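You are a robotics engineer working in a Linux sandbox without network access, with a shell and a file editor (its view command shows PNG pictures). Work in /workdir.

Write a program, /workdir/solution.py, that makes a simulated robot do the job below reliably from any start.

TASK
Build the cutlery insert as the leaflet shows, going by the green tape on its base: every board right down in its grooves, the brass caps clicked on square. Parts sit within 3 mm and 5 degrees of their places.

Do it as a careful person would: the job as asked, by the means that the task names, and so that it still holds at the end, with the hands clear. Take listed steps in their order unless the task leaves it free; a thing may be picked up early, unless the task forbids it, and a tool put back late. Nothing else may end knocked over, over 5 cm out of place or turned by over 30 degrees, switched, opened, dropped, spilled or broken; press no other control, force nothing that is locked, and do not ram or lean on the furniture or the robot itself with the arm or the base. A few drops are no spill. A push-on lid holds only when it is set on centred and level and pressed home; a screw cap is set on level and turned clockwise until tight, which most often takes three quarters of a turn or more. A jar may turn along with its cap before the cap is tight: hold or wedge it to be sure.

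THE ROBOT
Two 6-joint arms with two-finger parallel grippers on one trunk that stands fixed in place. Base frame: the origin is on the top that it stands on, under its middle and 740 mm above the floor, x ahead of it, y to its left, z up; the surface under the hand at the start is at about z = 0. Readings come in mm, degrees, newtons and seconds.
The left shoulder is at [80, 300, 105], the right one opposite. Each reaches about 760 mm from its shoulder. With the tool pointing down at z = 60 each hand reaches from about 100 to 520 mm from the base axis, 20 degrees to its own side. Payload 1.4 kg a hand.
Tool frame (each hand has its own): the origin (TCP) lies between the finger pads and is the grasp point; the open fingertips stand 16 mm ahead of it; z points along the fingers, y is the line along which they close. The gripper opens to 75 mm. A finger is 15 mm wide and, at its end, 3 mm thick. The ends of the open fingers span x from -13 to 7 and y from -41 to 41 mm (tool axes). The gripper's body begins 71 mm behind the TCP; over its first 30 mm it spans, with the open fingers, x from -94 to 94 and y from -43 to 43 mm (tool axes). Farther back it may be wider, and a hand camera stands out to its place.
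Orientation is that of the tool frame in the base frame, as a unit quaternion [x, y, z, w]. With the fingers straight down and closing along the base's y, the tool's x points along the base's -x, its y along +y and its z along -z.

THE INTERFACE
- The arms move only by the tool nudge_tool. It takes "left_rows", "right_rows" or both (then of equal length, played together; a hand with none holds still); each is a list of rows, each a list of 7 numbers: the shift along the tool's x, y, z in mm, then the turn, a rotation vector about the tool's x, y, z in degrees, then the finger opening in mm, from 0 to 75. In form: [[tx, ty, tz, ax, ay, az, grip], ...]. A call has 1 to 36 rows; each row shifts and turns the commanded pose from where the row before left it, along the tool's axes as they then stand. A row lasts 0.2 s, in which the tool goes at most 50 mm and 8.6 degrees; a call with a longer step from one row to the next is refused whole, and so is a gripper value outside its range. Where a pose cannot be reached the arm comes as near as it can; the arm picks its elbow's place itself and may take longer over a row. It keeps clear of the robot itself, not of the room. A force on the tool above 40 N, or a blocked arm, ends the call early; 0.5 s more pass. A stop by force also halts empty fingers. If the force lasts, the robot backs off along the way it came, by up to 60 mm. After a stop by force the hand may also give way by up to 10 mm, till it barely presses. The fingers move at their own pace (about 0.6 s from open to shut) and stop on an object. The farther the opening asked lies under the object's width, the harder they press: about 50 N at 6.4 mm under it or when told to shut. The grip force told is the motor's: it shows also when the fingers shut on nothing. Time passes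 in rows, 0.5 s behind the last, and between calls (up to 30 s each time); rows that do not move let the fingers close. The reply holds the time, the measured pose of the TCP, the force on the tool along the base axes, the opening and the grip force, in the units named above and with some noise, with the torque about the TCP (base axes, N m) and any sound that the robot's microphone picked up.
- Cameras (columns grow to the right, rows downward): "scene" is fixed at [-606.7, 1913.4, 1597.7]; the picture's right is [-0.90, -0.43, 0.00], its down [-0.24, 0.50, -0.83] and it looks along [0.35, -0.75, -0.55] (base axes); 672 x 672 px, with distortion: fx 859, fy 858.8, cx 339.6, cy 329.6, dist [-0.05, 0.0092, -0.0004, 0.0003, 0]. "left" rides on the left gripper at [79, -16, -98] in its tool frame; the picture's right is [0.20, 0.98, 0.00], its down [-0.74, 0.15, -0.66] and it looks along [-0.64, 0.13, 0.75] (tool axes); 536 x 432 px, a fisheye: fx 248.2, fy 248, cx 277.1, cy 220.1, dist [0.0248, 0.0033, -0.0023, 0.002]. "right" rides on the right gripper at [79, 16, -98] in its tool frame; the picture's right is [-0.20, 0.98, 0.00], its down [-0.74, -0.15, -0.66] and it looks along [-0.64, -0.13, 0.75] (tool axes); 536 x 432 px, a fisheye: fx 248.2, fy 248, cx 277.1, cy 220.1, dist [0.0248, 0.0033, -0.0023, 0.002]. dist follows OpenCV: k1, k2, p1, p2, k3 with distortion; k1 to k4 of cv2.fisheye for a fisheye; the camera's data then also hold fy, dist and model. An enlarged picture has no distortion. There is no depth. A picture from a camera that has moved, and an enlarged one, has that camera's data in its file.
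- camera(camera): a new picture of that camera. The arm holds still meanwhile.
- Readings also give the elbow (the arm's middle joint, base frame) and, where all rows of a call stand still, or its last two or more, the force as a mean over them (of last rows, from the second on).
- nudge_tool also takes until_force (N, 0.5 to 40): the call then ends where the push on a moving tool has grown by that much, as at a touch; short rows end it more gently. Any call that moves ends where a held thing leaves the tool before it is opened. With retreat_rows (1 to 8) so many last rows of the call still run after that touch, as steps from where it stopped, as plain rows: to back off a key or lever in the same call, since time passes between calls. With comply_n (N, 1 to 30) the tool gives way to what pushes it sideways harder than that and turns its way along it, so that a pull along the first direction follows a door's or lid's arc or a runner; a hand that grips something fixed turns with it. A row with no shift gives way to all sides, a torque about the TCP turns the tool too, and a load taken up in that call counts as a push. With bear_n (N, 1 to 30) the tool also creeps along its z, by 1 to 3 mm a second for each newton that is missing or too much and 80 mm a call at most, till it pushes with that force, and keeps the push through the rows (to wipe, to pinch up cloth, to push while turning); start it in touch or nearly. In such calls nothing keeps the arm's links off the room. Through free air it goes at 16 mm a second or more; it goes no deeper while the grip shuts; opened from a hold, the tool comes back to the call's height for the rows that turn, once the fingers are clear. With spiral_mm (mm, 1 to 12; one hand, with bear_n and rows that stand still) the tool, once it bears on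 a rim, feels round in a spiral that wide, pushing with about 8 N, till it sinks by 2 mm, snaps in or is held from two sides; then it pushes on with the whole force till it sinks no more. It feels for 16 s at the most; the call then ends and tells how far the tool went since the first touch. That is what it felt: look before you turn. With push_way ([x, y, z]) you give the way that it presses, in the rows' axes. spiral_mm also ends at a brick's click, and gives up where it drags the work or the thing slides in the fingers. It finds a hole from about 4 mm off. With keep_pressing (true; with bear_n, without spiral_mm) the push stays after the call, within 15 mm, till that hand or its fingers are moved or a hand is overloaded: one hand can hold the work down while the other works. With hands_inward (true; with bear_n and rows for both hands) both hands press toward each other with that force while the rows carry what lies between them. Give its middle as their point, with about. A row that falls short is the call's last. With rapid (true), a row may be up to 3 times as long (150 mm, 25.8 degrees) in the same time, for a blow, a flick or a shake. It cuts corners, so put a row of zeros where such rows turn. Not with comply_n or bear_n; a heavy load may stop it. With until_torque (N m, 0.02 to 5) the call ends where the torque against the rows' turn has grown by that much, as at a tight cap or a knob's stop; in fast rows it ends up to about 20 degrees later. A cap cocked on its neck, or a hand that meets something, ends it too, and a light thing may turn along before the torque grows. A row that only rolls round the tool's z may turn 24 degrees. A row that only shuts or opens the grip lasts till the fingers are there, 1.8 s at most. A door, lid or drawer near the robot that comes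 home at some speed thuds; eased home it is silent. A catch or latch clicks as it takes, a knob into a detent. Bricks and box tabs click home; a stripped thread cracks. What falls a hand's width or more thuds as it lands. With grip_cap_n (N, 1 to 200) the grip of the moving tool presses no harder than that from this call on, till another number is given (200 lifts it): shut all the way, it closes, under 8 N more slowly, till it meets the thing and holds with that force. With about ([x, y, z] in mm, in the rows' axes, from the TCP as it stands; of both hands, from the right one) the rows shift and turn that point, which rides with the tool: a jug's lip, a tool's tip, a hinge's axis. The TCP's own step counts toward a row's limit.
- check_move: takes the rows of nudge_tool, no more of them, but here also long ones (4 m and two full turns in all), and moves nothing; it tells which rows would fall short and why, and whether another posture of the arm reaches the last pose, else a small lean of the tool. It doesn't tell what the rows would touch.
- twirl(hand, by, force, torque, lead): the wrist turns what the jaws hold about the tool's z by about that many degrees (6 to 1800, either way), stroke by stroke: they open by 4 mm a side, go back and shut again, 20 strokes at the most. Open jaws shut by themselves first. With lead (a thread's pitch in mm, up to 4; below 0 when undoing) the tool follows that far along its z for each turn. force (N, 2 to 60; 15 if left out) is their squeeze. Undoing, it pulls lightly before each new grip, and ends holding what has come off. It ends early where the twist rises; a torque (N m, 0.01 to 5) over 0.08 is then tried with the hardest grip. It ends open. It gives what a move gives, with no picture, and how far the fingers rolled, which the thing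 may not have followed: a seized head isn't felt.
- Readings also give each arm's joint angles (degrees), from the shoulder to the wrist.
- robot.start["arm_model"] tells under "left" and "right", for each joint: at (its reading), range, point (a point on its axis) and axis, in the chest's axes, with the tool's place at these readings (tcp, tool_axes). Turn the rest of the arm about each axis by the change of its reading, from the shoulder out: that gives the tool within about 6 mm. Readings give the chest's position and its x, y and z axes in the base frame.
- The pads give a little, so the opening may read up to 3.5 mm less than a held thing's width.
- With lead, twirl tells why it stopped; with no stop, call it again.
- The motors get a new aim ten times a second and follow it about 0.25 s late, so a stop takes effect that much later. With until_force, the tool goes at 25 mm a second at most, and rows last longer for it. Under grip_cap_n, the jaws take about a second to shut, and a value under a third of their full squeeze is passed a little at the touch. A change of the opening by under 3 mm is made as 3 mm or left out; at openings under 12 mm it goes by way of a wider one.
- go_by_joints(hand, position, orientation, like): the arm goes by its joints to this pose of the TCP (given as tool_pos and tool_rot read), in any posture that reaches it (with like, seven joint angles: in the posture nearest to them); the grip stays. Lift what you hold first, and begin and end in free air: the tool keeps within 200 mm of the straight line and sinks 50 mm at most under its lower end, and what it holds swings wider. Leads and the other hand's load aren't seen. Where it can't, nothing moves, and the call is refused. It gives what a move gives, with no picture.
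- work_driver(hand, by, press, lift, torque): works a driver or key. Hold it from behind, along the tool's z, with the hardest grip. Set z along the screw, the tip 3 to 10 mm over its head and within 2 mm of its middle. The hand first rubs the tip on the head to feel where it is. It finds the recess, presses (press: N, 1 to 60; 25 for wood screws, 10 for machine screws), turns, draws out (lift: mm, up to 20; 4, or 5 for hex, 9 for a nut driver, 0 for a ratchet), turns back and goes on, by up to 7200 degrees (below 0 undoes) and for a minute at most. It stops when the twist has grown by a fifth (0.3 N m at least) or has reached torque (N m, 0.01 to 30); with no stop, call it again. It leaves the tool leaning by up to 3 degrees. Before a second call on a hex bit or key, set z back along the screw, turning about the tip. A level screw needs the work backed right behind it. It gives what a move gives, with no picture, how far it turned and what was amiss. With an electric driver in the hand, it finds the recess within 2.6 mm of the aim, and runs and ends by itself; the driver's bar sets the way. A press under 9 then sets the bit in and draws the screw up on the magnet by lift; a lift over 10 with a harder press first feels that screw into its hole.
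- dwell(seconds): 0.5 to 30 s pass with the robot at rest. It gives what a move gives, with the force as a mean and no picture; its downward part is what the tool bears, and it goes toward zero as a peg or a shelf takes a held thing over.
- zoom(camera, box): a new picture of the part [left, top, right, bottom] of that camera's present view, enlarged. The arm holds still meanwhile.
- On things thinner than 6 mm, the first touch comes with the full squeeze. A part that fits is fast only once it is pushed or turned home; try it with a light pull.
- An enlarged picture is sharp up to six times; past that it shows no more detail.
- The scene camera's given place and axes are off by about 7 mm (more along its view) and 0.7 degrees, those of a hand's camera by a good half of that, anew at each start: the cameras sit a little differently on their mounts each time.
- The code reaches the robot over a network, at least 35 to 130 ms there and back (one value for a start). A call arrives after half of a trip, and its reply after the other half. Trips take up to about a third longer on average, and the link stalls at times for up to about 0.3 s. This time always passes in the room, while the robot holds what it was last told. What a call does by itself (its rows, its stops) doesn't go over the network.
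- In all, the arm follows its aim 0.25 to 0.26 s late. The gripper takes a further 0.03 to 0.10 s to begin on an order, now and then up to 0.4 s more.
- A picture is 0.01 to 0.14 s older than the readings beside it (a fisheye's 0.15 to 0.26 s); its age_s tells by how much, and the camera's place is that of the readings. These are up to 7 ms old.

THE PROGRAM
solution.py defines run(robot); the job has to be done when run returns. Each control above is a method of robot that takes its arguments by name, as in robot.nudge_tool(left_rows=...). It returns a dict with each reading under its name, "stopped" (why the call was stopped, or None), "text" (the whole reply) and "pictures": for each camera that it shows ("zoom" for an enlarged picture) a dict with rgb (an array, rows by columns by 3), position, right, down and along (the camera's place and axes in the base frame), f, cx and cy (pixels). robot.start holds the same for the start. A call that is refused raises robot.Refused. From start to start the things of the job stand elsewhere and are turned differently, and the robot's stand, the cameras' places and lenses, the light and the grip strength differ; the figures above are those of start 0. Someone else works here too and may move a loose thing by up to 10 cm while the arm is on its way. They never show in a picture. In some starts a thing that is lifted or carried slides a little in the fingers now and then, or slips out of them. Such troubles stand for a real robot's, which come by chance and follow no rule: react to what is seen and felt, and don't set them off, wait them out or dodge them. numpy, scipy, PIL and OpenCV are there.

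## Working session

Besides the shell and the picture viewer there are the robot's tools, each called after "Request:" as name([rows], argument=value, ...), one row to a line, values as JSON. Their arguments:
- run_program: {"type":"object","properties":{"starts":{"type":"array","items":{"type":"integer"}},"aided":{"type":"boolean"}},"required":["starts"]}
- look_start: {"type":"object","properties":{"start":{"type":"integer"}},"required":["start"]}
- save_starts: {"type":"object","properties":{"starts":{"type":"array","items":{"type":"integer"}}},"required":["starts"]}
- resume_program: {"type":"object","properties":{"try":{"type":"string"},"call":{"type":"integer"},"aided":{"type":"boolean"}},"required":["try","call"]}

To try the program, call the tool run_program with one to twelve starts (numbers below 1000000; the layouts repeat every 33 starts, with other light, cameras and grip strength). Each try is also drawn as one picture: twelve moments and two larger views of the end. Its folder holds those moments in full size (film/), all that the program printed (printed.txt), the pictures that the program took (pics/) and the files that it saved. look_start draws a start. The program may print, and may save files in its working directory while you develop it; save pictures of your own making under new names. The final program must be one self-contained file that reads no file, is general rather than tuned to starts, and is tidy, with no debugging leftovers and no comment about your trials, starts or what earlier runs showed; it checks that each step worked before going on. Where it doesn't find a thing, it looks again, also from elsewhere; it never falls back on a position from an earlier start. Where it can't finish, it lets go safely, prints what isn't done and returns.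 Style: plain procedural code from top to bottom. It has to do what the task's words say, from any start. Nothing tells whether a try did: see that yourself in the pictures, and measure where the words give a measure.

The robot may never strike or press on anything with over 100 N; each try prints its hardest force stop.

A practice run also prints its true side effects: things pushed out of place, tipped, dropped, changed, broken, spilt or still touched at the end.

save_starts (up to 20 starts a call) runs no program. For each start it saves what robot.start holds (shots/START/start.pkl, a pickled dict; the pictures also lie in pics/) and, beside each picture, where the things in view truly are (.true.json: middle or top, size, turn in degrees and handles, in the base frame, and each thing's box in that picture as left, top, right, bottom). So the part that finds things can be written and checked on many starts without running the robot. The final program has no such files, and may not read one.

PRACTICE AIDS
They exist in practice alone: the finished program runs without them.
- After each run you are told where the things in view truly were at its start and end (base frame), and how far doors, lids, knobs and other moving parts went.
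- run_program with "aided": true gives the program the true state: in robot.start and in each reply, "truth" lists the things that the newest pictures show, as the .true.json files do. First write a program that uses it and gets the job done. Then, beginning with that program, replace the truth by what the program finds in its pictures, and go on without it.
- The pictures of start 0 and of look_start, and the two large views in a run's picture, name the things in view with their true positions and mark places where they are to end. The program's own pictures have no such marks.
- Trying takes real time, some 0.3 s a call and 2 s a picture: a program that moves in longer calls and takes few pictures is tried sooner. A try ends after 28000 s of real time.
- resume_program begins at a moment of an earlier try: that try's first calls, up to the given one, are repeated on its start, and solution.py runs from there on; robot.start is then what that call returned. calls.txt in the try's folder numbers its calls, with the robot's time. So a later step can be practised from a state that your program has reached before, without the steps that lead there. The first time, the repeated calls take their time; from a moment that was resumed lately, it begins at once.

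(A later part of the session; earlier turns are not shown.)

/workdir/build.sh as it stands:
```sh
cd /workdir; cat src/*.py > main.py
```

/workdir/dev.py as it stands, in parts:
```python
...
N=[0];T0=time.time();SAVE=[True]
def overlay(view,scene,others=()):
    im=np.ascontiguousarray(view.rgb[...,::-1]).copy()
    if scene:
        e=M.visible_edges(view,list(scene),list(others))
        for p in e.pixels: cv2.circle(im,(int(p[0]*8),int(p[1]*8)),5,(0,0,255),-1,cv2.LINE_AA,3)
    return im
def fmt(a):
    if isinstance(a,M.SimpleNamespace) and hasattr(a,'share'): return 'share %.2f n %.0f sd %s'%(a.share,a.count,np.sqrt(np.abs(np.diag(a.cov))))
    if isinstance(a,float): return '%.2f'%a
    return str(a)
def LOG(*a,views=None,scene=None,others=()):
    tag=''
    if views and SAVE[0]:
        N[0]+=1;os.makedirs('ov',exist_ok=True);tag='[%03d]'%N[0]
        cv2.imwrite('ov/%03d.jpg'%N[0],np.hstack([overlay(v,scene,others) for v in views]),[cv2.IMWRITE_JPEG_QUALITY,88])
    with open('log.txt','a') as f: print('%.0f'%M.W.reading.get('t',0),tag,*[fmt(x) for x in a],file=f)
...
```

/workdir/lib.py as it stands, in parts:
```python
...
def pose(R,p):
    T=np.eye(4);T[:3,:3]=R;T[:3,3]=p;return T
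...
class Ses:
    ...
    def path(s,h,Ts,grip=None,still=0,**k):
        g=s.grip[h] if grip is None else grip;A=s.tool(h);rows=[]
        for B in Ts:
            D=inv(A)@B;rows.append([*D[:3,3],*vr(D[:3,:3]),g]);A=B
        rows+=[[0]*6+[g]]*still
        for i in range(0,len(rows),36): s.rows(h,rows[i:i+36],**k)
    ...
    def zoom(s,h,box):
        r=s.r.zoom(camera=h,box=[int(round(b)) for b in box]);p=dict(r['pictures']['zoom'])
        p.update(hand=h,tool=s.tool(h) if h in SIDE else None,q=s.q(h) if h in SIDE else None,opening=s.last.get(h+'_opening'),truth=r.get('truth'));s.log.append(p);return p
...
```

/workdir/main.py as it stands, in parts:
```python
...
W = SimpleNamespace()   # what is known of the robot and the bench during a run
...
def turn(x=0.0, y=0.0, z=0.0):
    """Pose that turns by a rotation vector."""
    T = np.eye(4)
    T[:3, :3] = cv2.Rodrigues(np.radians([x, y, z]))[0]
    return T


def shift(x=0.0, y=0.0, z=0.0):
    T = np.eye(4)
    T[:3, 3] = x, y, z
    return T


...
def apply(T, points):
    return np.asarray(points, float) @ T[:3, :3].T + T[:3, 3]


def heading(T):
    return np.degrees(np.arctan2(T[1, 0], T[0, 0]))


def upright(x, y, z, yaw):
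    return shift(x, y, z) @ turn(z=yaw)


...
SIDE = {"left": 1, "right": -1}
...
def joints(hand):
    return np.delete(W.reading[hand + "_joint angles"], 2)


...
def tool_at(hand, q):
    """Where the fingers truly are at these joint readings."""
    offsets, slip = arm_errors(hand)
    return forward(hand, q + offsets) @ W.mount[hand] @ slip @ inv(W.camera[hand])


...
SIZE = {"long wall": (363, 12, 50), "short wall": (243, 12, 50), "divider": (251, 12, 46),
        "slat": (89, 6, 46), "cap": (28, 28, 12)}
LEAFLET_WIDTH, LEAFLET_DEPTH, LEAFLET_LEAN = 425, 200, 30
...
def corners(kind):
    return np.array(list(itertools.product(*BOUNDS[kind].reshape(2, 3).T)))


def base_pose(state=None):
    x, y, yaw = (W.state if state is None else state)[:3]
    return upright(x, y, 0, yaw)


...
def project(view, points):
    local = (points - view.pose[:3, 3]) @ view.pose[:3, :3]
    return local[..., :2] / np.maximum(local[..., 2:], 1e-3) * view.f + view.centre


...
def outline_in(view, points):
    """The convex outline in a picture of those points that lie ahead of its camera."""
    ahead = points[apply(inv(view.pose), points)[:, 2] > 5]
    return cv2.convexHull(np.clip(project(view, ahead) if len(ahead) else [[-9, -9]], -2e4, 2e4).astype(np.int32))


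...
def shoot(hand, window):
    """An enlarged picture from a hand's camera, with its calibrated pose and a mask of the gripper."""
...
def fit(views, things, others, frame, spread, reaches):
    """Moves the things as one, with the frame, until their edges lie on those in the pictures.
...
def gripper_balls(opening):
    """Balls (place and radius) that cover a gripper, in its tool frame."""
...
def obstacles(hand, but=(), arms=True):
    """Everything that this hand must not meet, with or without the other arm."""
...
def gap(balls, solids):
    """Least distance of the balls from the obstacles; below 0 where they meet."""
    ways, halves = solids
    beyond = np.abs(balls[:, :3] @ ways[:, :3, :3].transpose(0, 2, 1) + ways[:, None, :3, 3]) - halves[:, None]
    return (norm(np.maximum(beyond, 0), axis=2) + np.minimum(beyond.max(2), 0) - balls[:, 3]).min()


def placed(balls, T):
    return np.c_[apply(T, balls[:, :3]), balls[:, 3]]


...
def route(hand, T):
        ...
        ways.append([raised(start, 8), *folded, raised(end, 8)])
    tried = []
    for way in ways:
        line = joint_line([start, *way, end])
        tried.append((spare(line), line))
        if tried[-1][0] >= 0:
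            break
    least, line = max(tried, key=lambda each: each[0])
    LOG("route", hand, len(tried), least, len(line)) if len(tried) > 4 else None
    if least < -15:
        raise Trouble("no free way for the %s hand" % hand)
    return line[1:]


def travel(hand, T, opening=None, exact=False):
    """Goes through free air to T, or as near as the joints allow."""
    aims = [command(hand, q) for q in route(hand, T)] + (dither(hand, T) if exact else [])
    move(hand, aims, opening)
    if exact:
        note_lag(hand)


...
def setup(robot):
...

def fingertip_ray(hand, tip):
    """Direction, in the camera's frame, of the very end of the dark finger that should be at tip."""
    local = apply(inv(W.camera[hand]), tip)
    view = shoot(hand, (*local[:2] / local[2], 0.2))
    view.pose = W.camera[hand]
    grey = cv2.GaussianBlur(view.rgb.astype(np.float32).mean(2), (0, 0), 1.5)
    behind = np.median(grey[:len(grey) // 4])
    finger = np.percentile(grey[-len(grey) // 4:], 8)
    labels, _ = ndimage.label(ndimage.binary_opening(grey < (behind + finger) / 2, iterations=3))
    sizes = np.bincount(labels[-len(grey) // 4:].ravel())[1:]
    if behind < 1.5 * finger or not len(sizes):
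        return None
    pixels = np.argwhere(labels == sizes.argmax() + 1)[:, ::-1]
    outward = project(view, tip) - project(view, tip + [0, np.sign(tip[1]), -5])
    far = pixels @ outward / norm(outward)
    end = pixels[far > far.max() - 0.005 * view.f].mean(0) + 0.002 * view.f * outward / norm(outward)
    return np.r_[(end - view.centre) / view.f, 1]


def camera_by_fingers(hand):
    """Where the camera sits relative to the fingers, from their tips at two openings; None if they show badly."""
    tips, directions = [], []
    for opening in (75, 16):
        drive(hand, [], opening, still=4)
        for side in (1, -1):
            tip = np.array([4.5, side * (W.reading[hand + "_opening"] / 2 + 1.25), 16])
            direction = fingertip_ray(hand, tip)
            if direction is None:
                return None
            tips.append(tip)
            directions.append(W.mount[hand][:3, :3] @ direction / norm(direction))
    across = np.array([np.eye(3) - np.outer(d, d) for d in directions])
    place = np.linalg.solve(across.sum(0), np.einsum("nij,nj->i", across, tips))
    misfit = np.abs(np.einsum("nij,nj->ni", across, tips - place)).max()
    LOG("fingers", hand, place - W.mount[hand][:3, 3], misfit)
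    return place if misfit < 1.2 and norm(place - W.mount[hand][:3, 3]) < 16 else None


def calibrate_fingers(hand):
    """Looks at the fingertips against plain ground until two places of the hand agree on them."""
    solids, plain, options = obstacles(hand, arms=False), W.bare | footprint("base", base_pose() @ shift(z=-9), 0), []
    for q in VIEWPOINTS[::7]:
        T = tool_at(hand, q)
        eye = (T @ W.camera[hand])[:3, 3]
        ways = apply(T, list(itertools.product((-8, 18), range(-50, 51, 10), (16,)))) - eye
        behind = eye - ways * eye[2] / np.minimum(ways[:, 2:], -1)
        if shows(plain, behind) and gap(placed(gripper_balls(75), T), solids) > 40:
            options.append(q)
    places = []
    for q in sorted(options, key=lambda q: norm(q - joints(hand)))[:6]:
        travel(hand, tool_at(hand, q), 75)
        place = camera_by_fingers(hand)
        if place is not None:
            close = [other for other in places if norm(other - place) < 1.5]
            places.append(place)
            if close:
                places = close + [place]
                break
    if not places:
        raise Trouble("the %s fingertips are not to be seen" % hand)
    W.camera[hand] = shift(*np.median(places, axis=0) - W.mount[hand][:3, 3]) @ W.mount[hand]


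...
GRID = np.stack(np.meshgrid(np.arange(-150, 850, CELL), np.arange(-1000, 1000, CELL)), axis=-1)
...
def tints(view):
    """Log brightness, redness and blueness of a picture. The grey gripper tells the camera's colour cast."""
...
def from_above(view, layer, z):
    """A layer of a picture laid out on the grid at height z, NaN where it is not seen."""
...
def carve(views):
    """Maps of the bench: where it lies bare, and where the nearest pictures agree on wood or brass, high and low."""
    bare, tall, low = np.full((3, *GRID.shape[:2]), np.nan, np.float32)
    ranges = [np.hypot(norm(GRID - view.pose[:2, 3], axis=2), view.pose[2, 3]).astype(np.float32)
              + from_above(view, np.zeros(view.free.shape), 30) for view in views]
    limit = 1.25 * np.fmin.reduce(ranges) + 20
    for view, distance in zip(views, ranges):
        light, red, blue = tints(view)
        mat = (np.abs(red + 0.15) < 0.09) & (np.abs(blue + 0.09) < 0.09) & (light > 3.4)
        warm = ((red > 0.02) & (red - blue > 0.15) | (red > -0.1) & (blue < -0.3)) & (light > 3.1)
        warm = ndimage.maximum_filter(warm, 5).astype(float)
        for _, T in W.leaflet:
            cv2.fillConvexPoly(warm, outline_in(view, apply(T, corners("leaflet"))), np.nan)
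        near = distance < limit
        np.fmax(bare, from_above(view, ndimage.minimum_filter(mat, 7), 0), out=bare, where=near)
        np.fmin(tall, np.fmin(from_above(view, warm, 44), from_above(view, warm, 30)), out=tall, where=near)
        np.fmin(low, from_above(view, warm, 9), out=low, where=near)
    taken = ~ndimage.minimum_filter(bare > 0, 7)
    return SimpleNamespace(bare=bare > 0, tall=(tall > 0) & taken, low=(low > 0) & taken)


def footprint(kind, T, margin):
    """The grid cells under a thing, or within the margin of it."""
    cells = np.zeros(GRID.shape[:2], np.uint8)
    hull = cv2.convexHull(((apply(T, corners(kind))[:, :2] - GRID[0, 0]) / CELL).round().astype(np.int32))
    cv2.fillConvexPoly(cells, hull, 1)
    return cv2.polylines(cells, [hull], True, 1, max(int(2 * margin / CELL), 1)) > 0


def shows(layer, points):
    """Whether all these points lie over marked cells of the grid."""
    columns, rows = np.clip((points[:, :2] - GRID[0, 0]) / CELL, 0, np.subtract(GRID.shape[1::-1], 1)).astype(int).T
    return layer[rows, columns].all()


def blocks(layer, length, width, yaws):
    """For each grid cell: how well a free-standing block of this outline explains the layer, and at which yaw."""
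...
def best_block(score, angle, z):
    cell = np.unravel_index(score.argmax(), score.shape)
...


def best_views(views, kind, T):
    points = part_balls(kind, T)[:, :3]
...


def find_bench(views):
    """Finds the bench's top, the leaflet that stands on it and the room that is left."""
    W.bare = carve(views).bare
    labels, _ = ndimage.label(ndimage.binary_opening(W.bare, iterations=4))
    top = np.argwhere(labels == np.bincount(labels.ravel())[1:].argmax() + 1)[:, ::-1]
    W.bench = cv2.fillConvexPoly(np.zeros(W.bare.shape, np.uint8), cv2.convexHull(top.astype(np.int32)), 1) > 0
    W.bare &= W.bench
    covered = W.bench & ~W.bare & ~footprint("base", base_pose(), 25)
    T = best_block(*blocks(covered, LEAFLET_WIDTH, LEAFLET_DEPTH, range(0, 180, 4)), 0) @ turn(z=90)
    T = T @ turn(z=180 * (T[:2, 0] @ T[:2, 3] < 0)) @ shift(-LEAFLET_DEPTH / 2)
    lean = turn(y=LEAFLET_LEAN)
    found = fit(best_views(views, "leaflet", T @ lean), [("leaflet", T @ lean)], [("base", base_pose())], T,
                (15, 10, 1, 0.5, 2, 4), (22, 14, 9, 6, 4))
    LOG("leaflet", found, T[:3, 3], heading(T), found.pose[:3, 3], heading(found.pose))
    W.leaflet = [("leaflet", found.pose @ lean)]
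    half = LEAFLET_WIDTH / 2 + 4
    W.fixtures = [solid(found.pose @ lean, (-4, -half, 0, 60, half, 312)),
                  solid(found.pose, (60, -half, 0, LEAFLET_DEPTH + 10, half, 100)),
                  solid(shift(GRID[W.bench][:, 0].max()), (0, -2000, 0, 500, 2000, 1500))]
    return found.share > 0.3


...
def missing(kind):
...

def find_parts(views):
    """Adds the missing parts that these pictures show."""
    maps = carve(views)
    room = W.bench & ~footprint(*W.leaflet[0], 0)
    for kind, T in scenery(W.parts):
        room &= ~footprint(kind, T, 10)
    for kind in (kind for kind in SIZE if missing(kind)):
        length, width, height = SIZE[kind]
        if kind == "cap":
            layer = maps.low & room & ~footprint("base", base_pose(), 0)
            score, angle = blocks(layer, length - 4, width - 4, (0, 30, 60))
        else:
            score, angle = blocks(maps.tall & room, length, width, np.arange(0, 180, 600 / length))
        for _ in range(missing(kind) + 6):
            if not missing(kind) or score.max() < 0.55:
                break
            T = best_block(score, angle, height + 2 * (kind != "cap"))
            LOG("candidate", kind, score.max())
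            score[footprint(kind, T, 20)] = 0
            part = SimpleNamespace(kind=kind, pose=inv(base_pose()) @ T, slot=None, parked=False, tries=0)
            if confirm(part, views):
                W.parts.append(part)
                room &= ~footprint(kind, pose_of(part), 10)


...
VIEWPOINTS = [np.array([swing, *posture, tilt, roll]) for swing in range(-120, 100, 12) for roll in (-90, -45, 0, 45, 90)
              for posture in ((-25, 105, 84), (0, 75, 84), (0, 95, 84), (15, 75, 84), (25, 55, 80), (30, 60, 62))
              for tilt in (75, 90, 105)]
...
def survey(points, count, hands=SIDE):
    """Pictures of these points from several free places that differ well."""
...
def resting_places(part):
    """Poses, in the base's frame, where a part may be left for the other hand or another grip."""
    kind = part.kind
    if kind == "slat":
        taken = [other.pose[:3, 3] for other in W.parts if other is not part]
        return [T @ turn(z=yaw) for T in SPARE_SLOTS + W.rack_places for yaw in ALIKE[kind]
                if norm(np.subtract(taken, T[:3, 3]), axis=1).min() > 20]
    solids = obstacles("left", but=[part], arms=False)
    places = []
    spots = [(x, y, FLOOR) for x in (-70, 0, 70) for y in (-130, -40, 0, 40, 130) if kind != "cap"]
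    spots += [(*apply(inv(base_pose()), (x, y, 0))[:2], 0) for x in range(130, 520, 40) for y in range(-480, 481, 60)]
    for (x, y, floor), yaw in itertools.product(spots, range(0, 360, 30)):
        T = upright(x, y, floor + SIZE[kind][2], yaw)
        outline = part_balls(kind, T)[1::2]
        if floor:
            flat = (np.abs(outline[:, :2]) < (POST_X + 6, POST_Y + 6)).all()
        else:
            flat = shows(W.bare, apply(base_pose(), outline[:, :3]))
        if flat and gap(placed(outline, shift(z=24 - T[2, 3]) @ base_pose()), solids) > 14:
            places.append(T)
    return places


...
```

View /tmp/m.png

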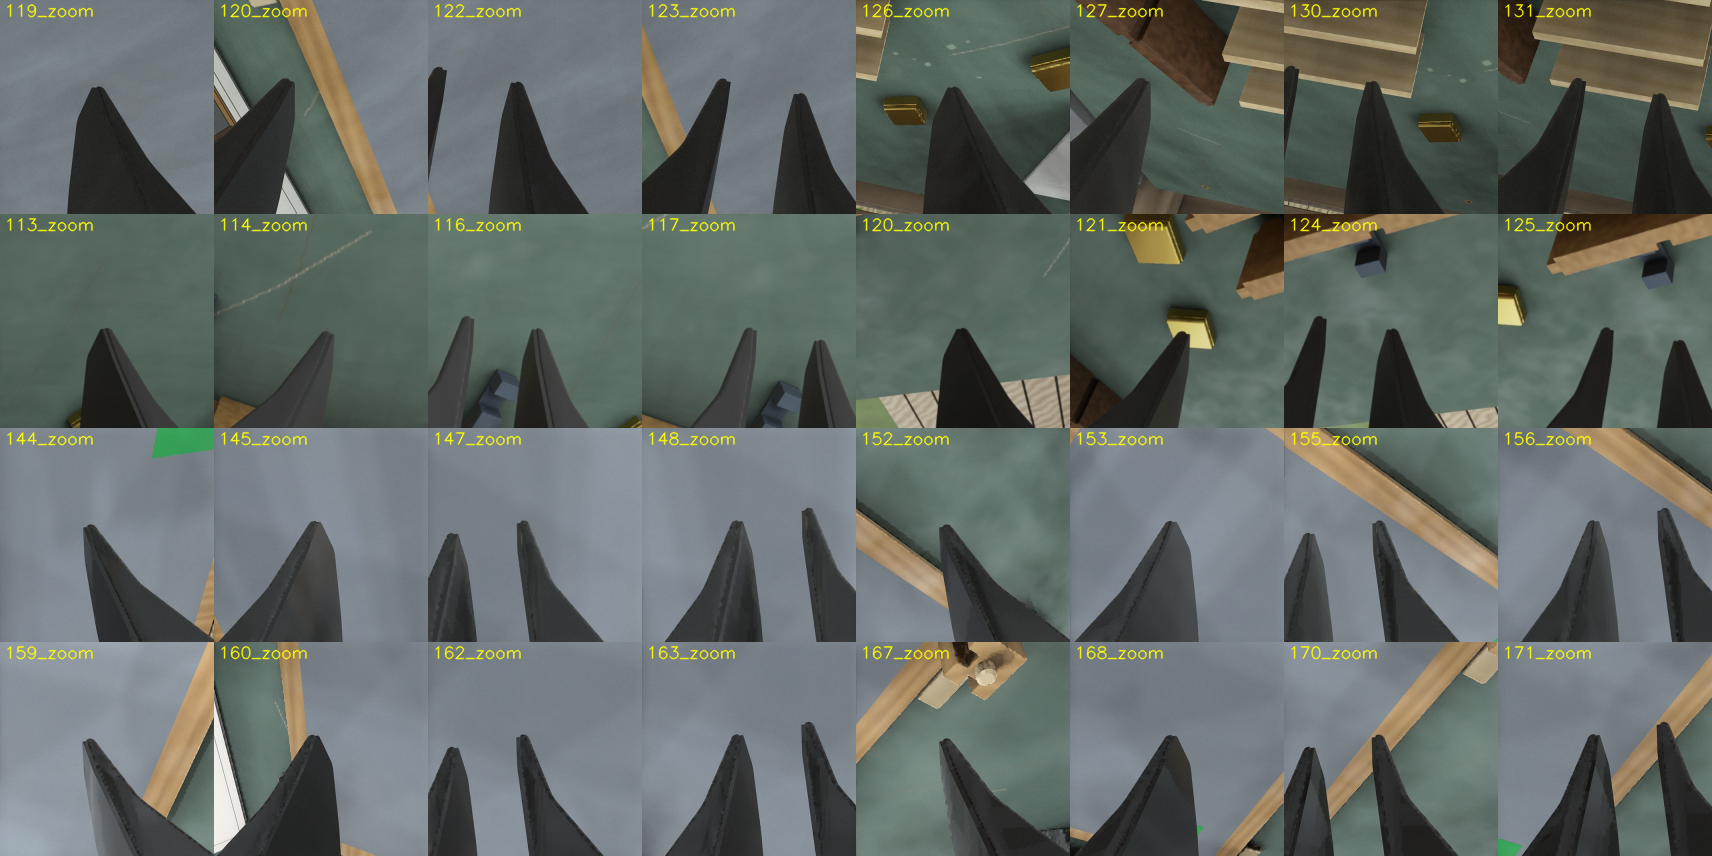

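```bash
cd /workdir && python - <<'E'
s=open('src/50_calibrate.py').read()
a=s.index("def fingertip_ray(");b=s.index("def camera_by_fingers")
s=s[:a]+'''def fingertip_ray(view, tip):
    """Direction, in the camera's frame, of the very end of the dark grey finger that should be at tip."""
    view.pose = W.camera[view.hand]
    light, red, _ = tints(view)
    light, red, size = cv2.GaussianBlur(light, (0, 0), 1), cv2.GaussianBlur(red, (0, 0), 2.5), len(light)
    behind = np.percentile(light[size // 6:size // 2, size // 3:-size // 3], 35)
    labels, _ = ndimage.label(ndimage.binary_opening((light < behind - 0.27) & (np.abs(red - 0.02) < 0.12), iterations=3))
    outward = project(view, tip) - project(view, tip + [0, np.sign(tip[1]), -5])
    outward /= norm(outward)
    ends = []
    for label in np.unique(labels[-size // 4])[1:]:
        pixels = np.argwhere(labels == label)[:, ::-1]
        far = pixels @ outward
        ends.append(pixels[far > far.max() - 0.005 * view.f].mean(0) + 0.002 * view.f * outward)
    end = min(ends, key=lambda end: norm(end - project(view, tip)), default=view.centre)
    LOG("tip", end, views=[view], mark=end)
    return np.r_[(end - view.centre) / view.f, 1]


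'''+s[b:]
s=s.replace('''            direction = fingertip_ray(hand, tip)
            if direction is None:
                return None
''','''            local = apply(inv(W.camera[hand]), tip)
            direction = fingertip_ray(shoot(hand, (*local[:2] / local[2], 0.2)), tip)
''')
open('src/50_calibrate.py','w').write(s)
s=open('dev.py').read()
s=s.replace("def LOG(*a,views=None,scene=None,others=()):","def LOG(*a,views=None,scene=None,others=(),mark=None):")
s=s.replace("        cv2.imwrite('ov/%03d.jpg'%N[0],np.hstack([overlay(v,scene,others) for v in views]),[cv2.IMWRITE_JPEG_QUALITY,88])",
"""        im=np.hstack([overlay(v,scene,others) for v in views])
        if mark is not None: cv2.circle(im,(int(mark[0]),int(mark[1])),5,(0,0,255),-1)
        cv2.imwrite('ov/%03d.jpg'%N[0],im,[cv2.IMWRITE_JPEG_QUALITY,88])""")
s=s.replace("    return str(a)\n","    return str(a).replace('np.float64','').replace('np.float32','')\n")
open('dev.py','w').write(s)

s=open('src/55_find.py').read()
a=s.index("    T = best_block(*blocks(covered");b=s.index("    W.leaflet = [")
s=s[:a]+'''    score, angle = blocks(covered, LEAFLET_WIDTH, LEAFLET_DEPTH, range(0, 180, 4))
    lean, fits = turn(y=LEAFLET_LEAN), []
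    for _ in range(4):
        T = best_block(score, angle, 0) @ turn(z=90)
        score[norm(GRID - T[:2, 3], axis=2) < 100] = 0
        T = T @ turn(z=180 * (T[:2, 0] @ T[:2, 3] < 0)) @ shift(-LEAFLET_DEPTH / 2)
        fits.append(fit(best_views(views, "leaflet", T @ lean), [("leaflet", T @ lean)], [("base", base_pose())], T,
                        (15, 10, 1, 0.5, 2, 4), (22, 14, 9, 6, 4)))
    found = max(fits, key=lambda found: found.share * found.count)
    LOG("leaflet", found, found.pose[:3, 3], heading(found.pose), [round(f.share, 2) for f in fits])
'''+s[b:]
open('src/55_find.py','w').write(s)
s=open('src/40_motion.py').read()
s=s.replace('''LOG("route", hand, len(tried), least, len(line)) if''','''LOG("route", hand, len(tried), least, len(line), start, end) if''')
open('src/40_motion.py','w').write(s)
E
sh build.sh; cat runs/015_start19/pics/119_zoom.json | head -c 600; cat > /tmp/t4.py <<'E'
import sys; sys.path.insert(0,'/workdir')
import main,pickle,cv2,numpy as np,dev,os,time,glob,json
from main import *
os.chdir('/tmp/o');open('log.txt','w');os.system('rm -f ov/*')
for s in (17,19,7,10):
    st=pickle.load(open('/workdir/shots/%d/start.pkl'%s,'rb'))
    setup(SimpleNamespace(start=st))
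    for h in SIDE:
        im=np.log(st['pictures'][h]['rgb'][380:420,240:300].astype(float)+5).reshape(-1,3);W.tint[h]=np.median(im-im[:,1:2],0)
    fs=[f for f in sorted(glob.glob('/workdir/runs/015_start%d/pics/*zoom.json'%s)) if json.load(open(f))['f']>900]
    k=0;out=[]
    for f in fs:
        j=json.load(open(f));h='left' if (s!=10 or f<'/workdir/runs/015_start10/pics/140') else 'right'
        v=SimpleNamespace(hand=h,rgb=cv2.imread(f[:-4]+'png')[...,::-1],f=j['f'],centre=np.array([j['cx'],j['cy']]))
        tip=np.array([4.5,(1,-1)[k%2]*((75,16)[k//2%2]/2+1.25),16]);k+=1
        out.append(fingertip_ray(v,tip)[:2]*140)
    n=len(out)//4*4
    print(s);print(np.array(out[:n]).reshape(-1,8))
E
python /tmp/t4.py
```

```text
{"position": [341.8, 39.2, 279.5], "right": [-0.9706, 0.2162, -0.1055], "down": [0.1013, 0.7653, 0.6357], "along": [0.2181, 0.6064, -0.7646], "f": 1303.5, "cx": -97.1, "cy": 384.8, "age_s": 0.166}17
[[ 37.72  -9.31 -37.66 -22.12  10.32 -14.13  -7.49 -17.11]
 [ 26.    -2.99 -37.47 -22.11  10.11 -14.02  -7.3  -17.14]
 [ 37.38  -9.11 -37.32 -22.17  10.18 -14.06  -7.27 -17.18]
 [ 37.64  -9.05 -37.57 -22.18   9.99 -14.11  -7.15 -17.18]
 [ 37.57  -9.07 -37.14 -20.7   10.29 -14.12  -7.44 -17.29]]
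19
[[ 35.48 -17.7  -47.42 -33.45   5.36 -23.65 -14.17 -27.51]
 [ 35.41 -17.72 -47.57 -33.57   5.27 -23.65 -13.99 -27.48]
 [ 35.24 -17.73 -47.35 -33.53   5.33 -23.63 -14.14 -27.53]
 [ 35.24 -17.73 -47.26 -33.53   5.32 -23.62 -14.13 -27.49]
 [ 35.28 -17.75 -47.34 -33.54   5.03 -23.73 -13.89 -27.48]
 [ 35.52 -17.68 -53.09 -27.75   5.5  -23.57 -14.32 -27.47]]
7
[[ 34.75 -11.01 -44.97 -25.01   5.47 -16.35 -12.76 -19.66]
 [ 34.59 -11.   -44.84 -24.96   5.57 -16.33 -12.87 -19.7 ]
 [ 34.66 -11.03 -44.88 -25.04   5.86 -16.29 -13.09 -19.76]
 [ 34.72 -11.   -45.08 -25.01   5.5  -16.36 -12.89 -19.61]]
10
[[ 40.15 -16.38 -40.36 -25.44  40.46 -16.43 -38.6  -31.39]
 [ 11.01 -21.62 -18.86  -5.31  40.46 -16.64 -38.54 -31.5 ]
 [ 11.52 -21.88  -6.22 -25.36  40.28 -16.44 -38.37 -31.36]
 [ 11.29 -21.69  -6.47 -23.99  40.61 -16.59 -64.78 -46.76]
 [ 11.65 -21.79  -6.43 -25.37  34.7  -28.1  -40.15 -14.86]
 [  4.19 -22.59 -12.41 -19.5   11.49 -34.19 -40.16 -14.86]
 [  4.17 -22.56 -12.37 -19.54  34.54 -28.06 -39.89 -14.91]
 [  4.11 -22.6  -12.31 -19.51  34.73 -28.13 -40.1  -14.87]]
```

Request:
run_program(starts=[17,19,7,10], aided=true)

```text
start 17: the program ran to its end; ended at 246 s after 110 calls; force stops 0; side effects: none; picture: runs/016_start17/film.png
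truly, at the start (base frame, mm): long oak wall middle [365.0, 12.0, 29.0], turned 0.0 degrees; short oak wall middle [320.0, 98.0, 29.0], turned 0.0 degrees; long oak wall middle [365.0, 55.0, 29.0], turned 0.0 degrees; short oak wall middle [320.0, 141.0, 29.0], turned 0.0 degrees; walnut divider middle [656.0, 160.0, 23.0], turned 87.0 degrees; walnut divider middle [41.0, -525.0, 23.0], turned 63.0 degrees; walnut divider middle [464.0, -730.0, 23.0], turned -2.0 degrees; beech slat middle [210.0, -645.0, 27.0], turned -90.0 degrees; beech slat middle [254.0, -645.0, 27.0], turned -90.0 degrees; beech slat middle [298.0, -645.0, 27.0], turned -90.0 degrees; beech slat middle [342.0, -645.0, 27.0], turned -90.0 degrees; beech slat middle [386.0, -645.0, 27.0], turned -90.0 degrees; beech slat middle [430.0, -645.0, 27.0], turned -90.0 degrees; beech slat middle [474.0, -645.0, 27.0], turned -90.0 degrees; brass corner cap middle [502.0, 122.0, 6.0], turned 159.0 degrees; brass corner cap middle [528.0, 193.0, 6.0], turned -23.0 degrees
truly, at the end (base frame, mm): long oak wall middle [365.0, 12.0, 29.0], turned 0.0 degrees; short oak wall middle [320.0, 98.0, 29.0], turned 0.0 degrees; long oak wall middle [365.0, 55.0, 29.0], turned 0.0 degrees; short oak wall middle [320.0, 141.0, 29.0], turned 0.0 degrees; walnut divider middle [656.0, 160.0, 23.0], turned 87.0 degrees; walnut divider middle [41.0, -525.0, 23.0], turned 63.0 degrees; beech slat middle [210.0, -645.0, 27.0], turned -90.0 degrees; beech slat middle [474.0, -645.0, 27.0], turned -90.0 degrees; brass corner cap middle [502.0, 122.0, 6.0], turned 159.0 degrees; brass corner cap middle [528.0, 193.0, 6.0], turned -23.0 degrees; brass corner cap middle [494.0, -521.0, 6.0], turned -150.0 degrees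; brass corner cap middle [651.0, -525.0, 6.0], turned 97.0 degrees; insert base middle [340.0, -250.0, 33.0], turned -90.0 degrees; leaflet middle [615.0, -250.0, 133.0], turned -92.0 degrees
{'long wall': 0, 'short wall': 0, 'divider': 0, 'slat': 0, 'cap': 1}

start 19: the program crashed; ended at 232 s after 95 calls; force stops 0; side effects: none; picture: runs/016_start19/film.png
truly, at the start (base frame, mm): long oak wall middle [365.0, 512.0, 29.0], turned 0.0 degrees; short oak wall middle [320.0, 598.0, 29.0], turned 0.0 degrees; long oak wall middle [365.0, 555.0, 29.0], turned 0.0 degrees; short oak wall middle [320.0, 641.0, 29.0], turned 0.0 degrees; walnut divider middle [289.0, 777.0, 23.0], turned -45.0 degrees; walnut divider middle [113.0, -39.0, 23.0], turned 101.0 degrees; walnut divider middle [381.0, -275.0, 23.0], turned -151.0 degrees; beech slat middle [210.0, -145.0, 27.0], turned -90.0 degrees; beech slat middle [254.0, -145.0, 27.0], turned -90.0 degrees; beech slat middle [298.0, -145.0, 27.0], turned -90.0 degrees; beech slat middle [342.0, -145.0, 27.0], turned -90.0 degrees; beech slat middle [386.0, -145.0, 27.0], turned -90.0 degrees; beech slat middle [430.0, -145.0, 27.0], turned -90.0 degrees; beech slat middle [474.0, -145.0, 27.0], turned -90.0 degrees; brass corner cap middle [630.0, 650.0, 6.0], turned 160.0 degrees; brass corner cap middle [561.0, 673.0, 6.0], turned 3.0 degrees
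truly, at the end (base frame, mm): long oak wall middle [365.0, 512.0, 29.0], turned 0.0 degrees; short oak wall middle [320.0, 598.0, 29.0], turned 0.0 degrees; long oak wall middle [365.0, 555.0, 29.0], turned 0.0 degrees; short oak wall middle [320.0, 641.0, 29.0], turned 0.0 degrees; walnut divider middle [289.0, 777.0, 23.0], turned -45.0 degrees; walnut divider middle [113.0, -39.0, 23.0], turned 101.0 degrees; walnut divider middle [381.0, -275.0, 23.0], turned -151.0 degrees; beech slat middle [210.0, -145.0, 27.0], turned -90.0 degrees; beech slat middle [298.0, -145.0, 27.0], turned -90.0 degrees; beech slat middle [342.0, -145.0, 27.0], turned -90.0 degrees; beech slat middle [386.0, -145.0, 27.0], turned -90.0 degrees; beech slat middle [474.0, -145.0, 27.0], turned -90.0 degrees; brass corner cap middle [630.0, 650.0, 6.0], turned 160.0 degrees; brass corner cap middle [561.0, 673.0, 6.0], turned 3.0 degrees; brass corner cap middle [593.0, -78.0, 6.0], turned 25.0 degrees; insert base middle [340.0, 250.0, 33.0], turned -90.0 degrees
Traceback (most recent call last):
  File "solution.py", line 9, in run
    explore()
    ~~~~~~~^^
  File "/workdir/main.py", line 1095, in explore
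    calibrate_fingers(hand)
    ~~~~~~~~~~~~~~~~~^^^^^^
  File "/workdir/main.py", line 808, in calibrate_fingers
    raise Trouble("the %s fingertips are not to be seen" % hand)
main.Trouble: the right fingertips are not to be seen

start 7: the program ran to its end; ended at 225 s after 109 calls; force stops 0; side effects: none; picture: runs/016_start7/film.png
truly, at the start (base frame, mm): long oak wall middle [365.0, 162.0, 29.0], turned 0.0 degrees; short oak wall middle [320.0, 248.0, 29.0], turned 0.0 degrees; long oak wall middle [365.0, 205.0, 29.0], turned 0.0 degrees; short oak wall middle [320.0, 291.0, 29.0], turned 0.0 degrees; walnut divider middle [263.0, 332.0, 26.0], turned -3.0 degrees; walnut divider middle [320.0, -362.0, 27.0], turned 0.0 degrees; walnut divider middle [320.0, -405.0, 27.0], turned 0.0 degrees; beech slat middle [210.0, -495.0, 27.0], turned -90.0 degrees; beech slat middle [254.0, -495.0, 27.0], turned -90.0 degrees; beech slat middle [298.0, -495.0, 27.0], turned -90.0 degrees; beech slat middle [342.0, -495.0, 27.0], turned -90.0 degrees; beech slat middle [386.0, -495.0, 27.0], turned -90.0 degrees; beech slat middle [430.0, -495.0, 27.0], turned -90.0 degrees; beech slat middle [474.0, -495.0, 27.0], turned -90.0 degrees; brass corner cap middle [629.0, 190.0, 6.0], turned -28.0 degrees; brass corner cap middle [502.0, 290.0, 6.0], turned -8.0 degrees
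truly, at the end (base frame, mm): long oak wall middle [365.0, 162.0, 29.0], turned 0.0 degrees; short oak wall middle [320.0, 248.0, 29.0], turned 0.0 degrees; long oak wall middle [365.0, 205.0, 29.0], turned 0.0 degrees; short oak wall middle [320.0, 291.0, 29.0], turned 0.0 degrees; walnut divider middle [263.0, 332.0, 26.0], turned -3.0 degrees; walnut divider middle [320.0, -362.0, 27.0], turned 0.0 degrees; walnut divider middle [320.0, -405.0, 27.0], turned 0.0 degrees; beech slat middle [210.0, -495.0, 27.0], turned -90.0 degrees; beech slat middle [254.0, -495.0, 27.0], turned -90.0 degrees; beech slat middle [298.0, -495.0, 27.0], turned -90.0 degrees; beech slat middle [342.0, -495.0, 27.0], turned -90.0 degrees; beech slat middle [386.0, -495.0, 27.0], turned -90.0 degrees; beech slat middle [430.0, -495.0, 27.0], turned -90.0 degrees; beech slat middle [474.0, -495.0, 27.0], turned -90.0 degrees; brass corner cap middle [629.0, 190.0, 6.0], turned -28.0 degrees; brass corner cap middle [502.0, 290.0, 6.0], turned -8.0 degrees
{'long wall': 0, 'short wall': 0, 'divider': 0, 'slat': 0, 'cap': 0}

start 10: the program ran to its end; ended at 263 s after 118 calls; force stops 0; side effects: none; picture: runs/016_start10/film.png
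truly, at the start (base frame, mm): long oak wall middle [365.0, 312.0, 29.0], turned 0.0 degrees; short oak wall middle [320.0, 398.0, 29.0], turned 0.0 degrees; long oak wall middle [365.0, 355.0, 29.0], turned 0.0 degrees; short oak wall middle [320.0, 441.0, 29.0], turned 0.0 degrees; walnut divider middle [265.0, 554.0, 23.0], turned -9.0 degrees; walnut divider middle [285.0, -212.0, 27.0], turned 179.0 degrees; walnut divider middle [226.0, -176.0, 23.0], turned -178.0 degrees; beech slat middle [210.0, -345.0, 27.0], turned -90.0 degrees; beech slat middle [254.0, -345.0, 27.0], turned -90.0 degrees; beech slat middle [298.0, -345.0, 27.0], turned -90.0 degrees; beech slat middle [342.0, -345.0, 27.0], turned -90.0 degrees; beech slat middle [386.0, -345.0, 27.0], turned -90.0 degrees; beech slat middle [430.0, -345.0, 27.0], turned -90.0 degrees; beech slat middle [474.0, -345.0, 27.0], turned -90.0 degrees; brass corner cap middle [572.0, 399.0, 6.0], turned -17.0 degrees; brass corner cap middle [579.0, 495.0, 6.0], turned 75.0 degrees
truly, at the end (base frame, mm): long oak wall middle [365.0, 312.0, 29.0], turned 0.0 degrees; short oak wall middle [320.0, 398.0, 29.0], turned 0.0 degrees; long oak wall middle [365.0, 355.0, 29.0], turned 0.0 degrees; short oak wall middle [320.0, 441.0, 29.0], turned 0.0 degrees; walnut divider middle [265.0, 554.0, 23.0], turned -9.0 degrees; walnut divider middle [285.0, -212.0, 27.0], turned 179.0 degrees; walnut divider middle [226.0, -176.0, 23.0], turned -178.0 degrees; beech slat middle [210.0, -345.0, 27.0], turned -90.0 degrees; beech slat middle [254.0, -345.0, 27.0], turned -90.0 degrees; beech slat middle [298.0, -345.0, 27.0], turned -90.0 degrees; beech slat middle [342.0, -345.0, 27.0], turned -90.0 degrees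; beech slat middle [386.0, -345.0, 27.0], turned -90.0 degrees; beech slat middle [430.0, -345.0, 27.0], turned -90.0 degrees; beech slat middle [474.0, -345.0, 27.0], turned -90.0 degrees; brass corner cap middle [572.0, 399.0, 6.0], turned -17.0 degrees; brass corner cap middle [579.0, 495.0, 6.0], turned 75.0 degrees
{'long wall': 2, 'short wall': 0, 'divider': 2, 'slat': 5, 'cap': 2}
```

```bash
cd /workdir && for s in 17 19 7 10; do echo == $s; grep -E 'fingers|route|leaflet' runs/016_start$s/log.txt | cut -c1-170; done
```

```text
== 17
116  leaflet share 0.79 n 309 sd [0.42 0.24 0.7  0.11 0.4  0.1 ] [ 511.64 -250.89    0.92] -2.48 [(0.79), (0.34), (0.35), (0.12)]
177  fingers left [ 4.53 -1.31 -3.34] 0.24
187  fingers left [ 4.31 -1.24 -3.  ] 0.23
240  fingers right [-0.88 -4.64 -2.25] 0.25
246  fingers right [-1.05 -4.63 -1.99] 0.27
246  leaflet share 0.61 n 271 sd [0.52 0.33 0.59 0.14 0.25 0.11] [ 514.72 -250.64   -1.23] -2.40 [(0.61), (0.43), (0.31), (0.09)]
== 19
123  leaflet share 0.77 n 261 sd [0.52 0.27 0.75 0.15 0.4  0.14] [528.18 271.65   0.77] 3.34 [(0.77), (0.09), (0.28), (0.11)]
171  fingers left [-7.53  7.24  1.86] 0.48
177  fingers left [-7.71  7.3   2.12] 0.52
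== 7
118  leaflet share 0.68 n 190 sd [0.52 0.36 0.73 0.23 0.28 0.18] [553.53 -79.71  -0.99] -5.70 [(0.68), (0.27), (0.25), (0.14)]
165  fingers left [-0.26  4.62  1.67] 0.22
170  fingers left [-0.37  4.65  1.85] 0.25
219  fingers right [-2.11 -3.43 -1.65] 0.20
225  fingers right [-2.13 -3.43 -1.6 ] 0.16
225  leaflet share 0.71 n 211 sd [0.52 0.28 0.63 0.19 0.29 0.17] [556.72 -82.5    1.65] -6.64 [(0.71), (0.15), (0.22), (0.26)]
== 10
122  leaflet share 0.23 n 80 sd [0.6  1.27 0.96 0.42 0.08 0.25] [225.72 281.21   0.01] 92.25 [(0.14), (0.23), (0.08), (0.09)]
133  route left 21 2.95 59 [-79.9  -9.7  84.8  80.2  90.2  -0.1] [12. 15. 75. 84. 75. -0.]
183  fingers left [-5.51 -0.1  -3.33] 0.44
189  fingers left [-5.48 -0.04 -3.38] 0.44
189  route left 21 -10.64 62 [47.8 15.1 74.7 84.1 75.  44.6] [-80. -10.  85.  80.  90.  -0.]
249  fingers right [ 0.78  3.42 -8.91] 0.18
256  fingers right [ 16.27  14.68 -38.97] 10.69
263  fingers right [ 0.79  3.34 -8.93] 0.24
263  leaflet share 0.22 n 76 sd [0.65 1.77 0.97 0.45 0.06 0.29] [220.   283.34   0.01] 92.45 [(0.15), (0.22), (0.11), (0.12)]
```

```bash
cd /workdir && cat > /tmp/t5.py <<'E'
import sys; sys.path.insert(0,'/workdir')
import main,pickle,cv2,numpy as np,dev,os,time
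from main import *
os.chdir('/tmp/o');open('log.txt','w');dev.SAVE[0]=False
rows=[]
for f in sys.argv[1:]:
    V,T,Wd=pickle.load(open('/workdir/runs/%s/survey.pkl'%f,'rb'))
    vars(W).update(Wd);W.reading={};W.leaflet=[]
    find_bench(V);L=carve(V)
    A=np.dstack([L.low*255,L.bare*110+W.bench*30,L.tall*255]).astype(np.uint8)
    A[footprint(*W.leaflet[0],0)]+=np.uint8([40,40,40])
    rows.append(np.rot90(A,1)[:,::-1])
if len(rows)%2: rows.append(rows[0]*0)
cv2.imwrite('/tmp/m.png',np.vstack([np.hstack(rows[i:i+2]) for i in range(0,len(rows),2)]))
E
python /tmp/t5.py 016_start10 016_start17 016_start7
```

```text
(no output)
```

View /tmp/m.png

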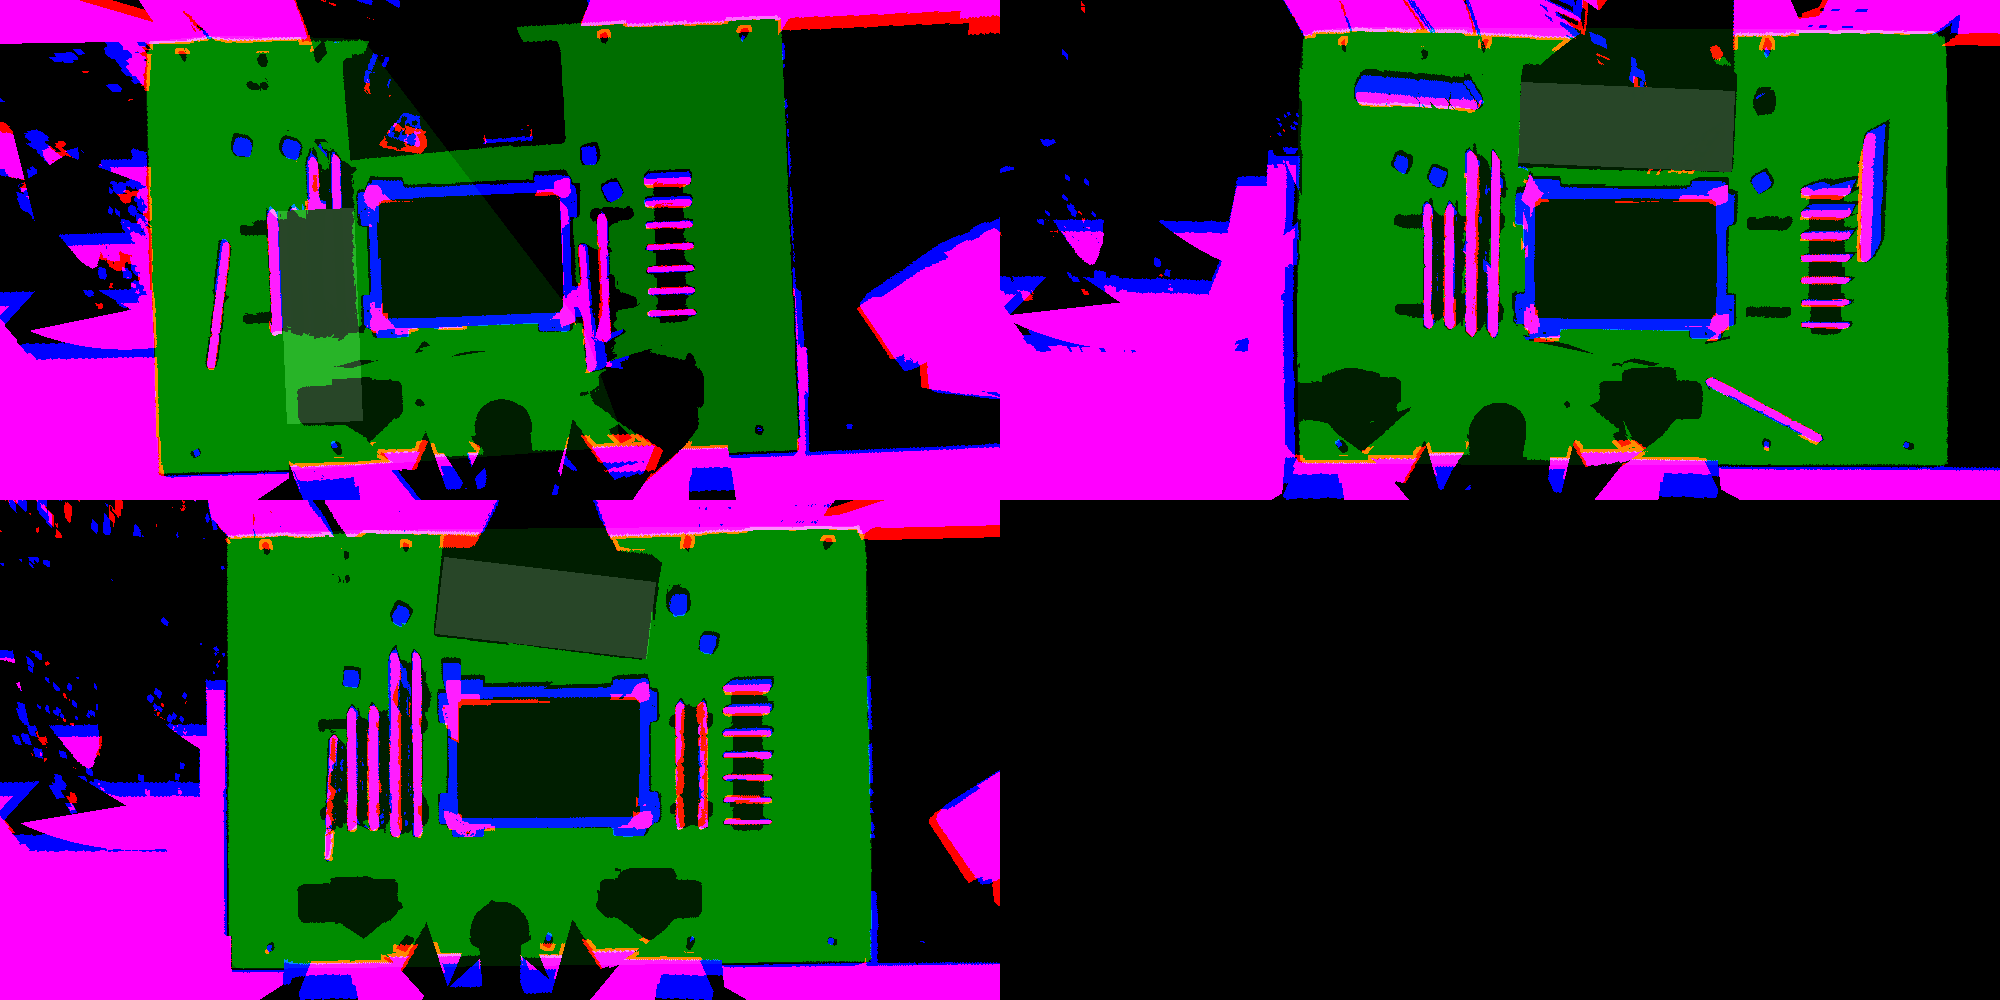

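```bash
cd /workdir && python - <<'E'
s=open('src/55_find.py').read()
s=s.replace('''    ranges = [np.hypot(norm(GRID - view.pose[:2, 3], axis=2), view.pose[2, 3]).astype(np.float32)
              + from_above(view, np.zeros(view.free.shape), 30) for view in views]
    limit = 1.25 * np.fmin.reduce(ranges) + 20
    for view, distance in zip(views, ranges):
''','''    veils = [np.zeros(view.free.shape) for view in views]
    for (view, veil), (_, T) in itertools.product(zip(views, veils), W.leaflet):
        cv2.fillConvexPoly(veil, outline_in(view, apply(T, corners("leaflet"))), np.nan)
    ranges = [np.hypot(norm(GRID - view.pose[:2, 3], axis=2), view.pose[2, 3]).astype(np.float32)
              + from_above(view, veil, 15) for view, veil in zip(views, veils)]
    limit = 1.25 * np.fmin.reduce(ranges) + 20
    for view, veil, distance in zip(views, veils, ranges):
''')
s=s.replace('''        warm = ndimage.maximum_filter(warm, 5).astype(float)
        for _, T in W.leaflet:
            cv2.fillConvexPoly(warm, outline_in(view, apply(T, corners("leaflet"))), np.nan)
        near = distance < limit
''','''        warm, near = ndimage.maximum_filter(warm, 5) + veil, distance < limit
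''')
s=s.replace('''    top = np.argwhere(labels == np.bincount(labels.ravel())[1:].argmax() + 1)[:, ::-1]
''','''    top = np.argwhere((labels > 0) & (np.bincount(labels.ravel()) > 6000)[labels])[:, ::-1]
''')
s=s.replace('''    W.bare = carve(views).bare
''','''    W.leaflet = []
    W.bare = carve(views).bare
''')
s=s.replace('''def shows(layer, points):
    """Whether all these points lie over marked cells of the grid."""''','''def under(points, layer):
    """The cells of a map that lie under these points."""''').replace("return layer[rows, columns].all()","return layer[rows, columns]")
s=s.replace("room = W.bench & ~footprint(*W.leaflet[0], 0)","room = ndimage.minimum_filter(W.bench, 7) & ~footprint(*W.leaflet[0], 0)")
open('src/55_find.py','w').write(s)
s=open('src/70_plan.py').read()
s=s.replace("shows(W.bare, apply(base_pose(), outline[:, :3]))","under(apply(base_pose(), outline[:, :3]), W.bare).all()")
open('src/70_plan.py','w').write(s)
s=open('src/50_calibrate.py').read()
a=s.index("    solids, plain, options =");b=s.index("        travel(hand, tool_at(hand, q), 75)\n        place")
s=s[:a]+'''    solids, plain, options = obstacles(hand, arms=False), W.bare | footprint("base", base_pose(), 0), []
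    for q in VIEWPOINTS:
        T = tool_at(hand, q)
        eye = (T @ W.camera[hand])[:3, 3]
        ways = apply(T, list(itertools.product((-12, 5, 22), range(-54, 55, 6), (16,)))) - eye
        clutter = 1 - under(eye - ways * eye[2] / np.minimum(ways[:, 2:], -1), plain).mean()
        if clutter < 0.3 and gap(placed(gripper_balls(75), T), solids) > 40:
            options.append((1000 * clutter + norm(q - joints(hand)), q))
    places = []
    for _, q in sorted(options, key=lambda option: option[0])[:8]:
'''+s[b:]
open('src/50_calibrate.py','w').write(s)
E
sh build.sh; cat > /tmp/t6.py <<'E'
import sys; sys.path.insert(0,'/workdir')
import main,pickle,cv2,numpy as np,dev,os,time
from main import *
os.chdir('/tmp/o');open('log.txt','w');dev.SAVE[0]=False
NAME={'long oak wall':'long wall','short oak wall':'short wall','walnut divider':'divider','beech slat':'slat','brass corner cap':'cap'}
for f in sys.argv[1:]:
    V,TR,Wd=pickle.load(open('/workdir/runs/%s/survey.pkl'%f,'rb'))
    vars(W).update(Wd);W.reading={};W.parts=[]
    dev.LOG('=====',f)
    t=time.time();find_bench(V);find_parts(V)
    b=[t for t in TR if 'base' in t['name']]
    B=upright(*b[0]['centre'][:2],0,0) if b else base_pose()
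    out=[]
    for p in W.parts:
        T=B@p.pose;c=[t for t in TR if NAME.get(t['name'])==p.kind]
        t0=min(c,key=lambda t:norm(T[:2,3]-t['centre'][:2]));m=90 if p.kind=='cap' else 180
        out.append('%s%.0f/%.0f%s'%(p.kind[0:2],norm(T[:2,3]-t0['centre'][:2]),abs((heading(T)-t0['yaw']+m/2)%m-m/2),'F' if 'wall' in p.kind and abs(heading(T))>90 else ''))
    print(f,'%.0fs'%(time.time()-t),{k:missing(k) for k in SIZE if missing(k)},*out)
E
python /tmp/t6.py 016_start10 016_start17 016_start7
```

```text
016_start10 19s {} lo18/2 lo16/3 sh20/2 sh23/2 di9/3 di27/2 di8/3 sl15/2 sl14/2 sl14/2 sl13/2 sl13/2 sl14/2 sl15/1 ca581/20 ca633/44 ca29/1 ca27/0
016_start17 20s {'cap': 1} lo4/0 lo4/0 sh4/0 sh4/1 di12/0 di11/0 di6/0 sl11/1 sl11/1 sl11/1 sl11/1 sl12/1 sl11/1 sl14/1 ca647/41 ca8/0 ca4/0
016_start7 17s {} lo8/1 lo8/0 sh13/0 sh8/1 di3/0 di4/1 di11/2 sl6/2 sl2/0 sl2/0 sl5/1 sl4/1 sl4/1 sl6/0 ca10/2 ca612/22 ca12/1 ca552/32
```

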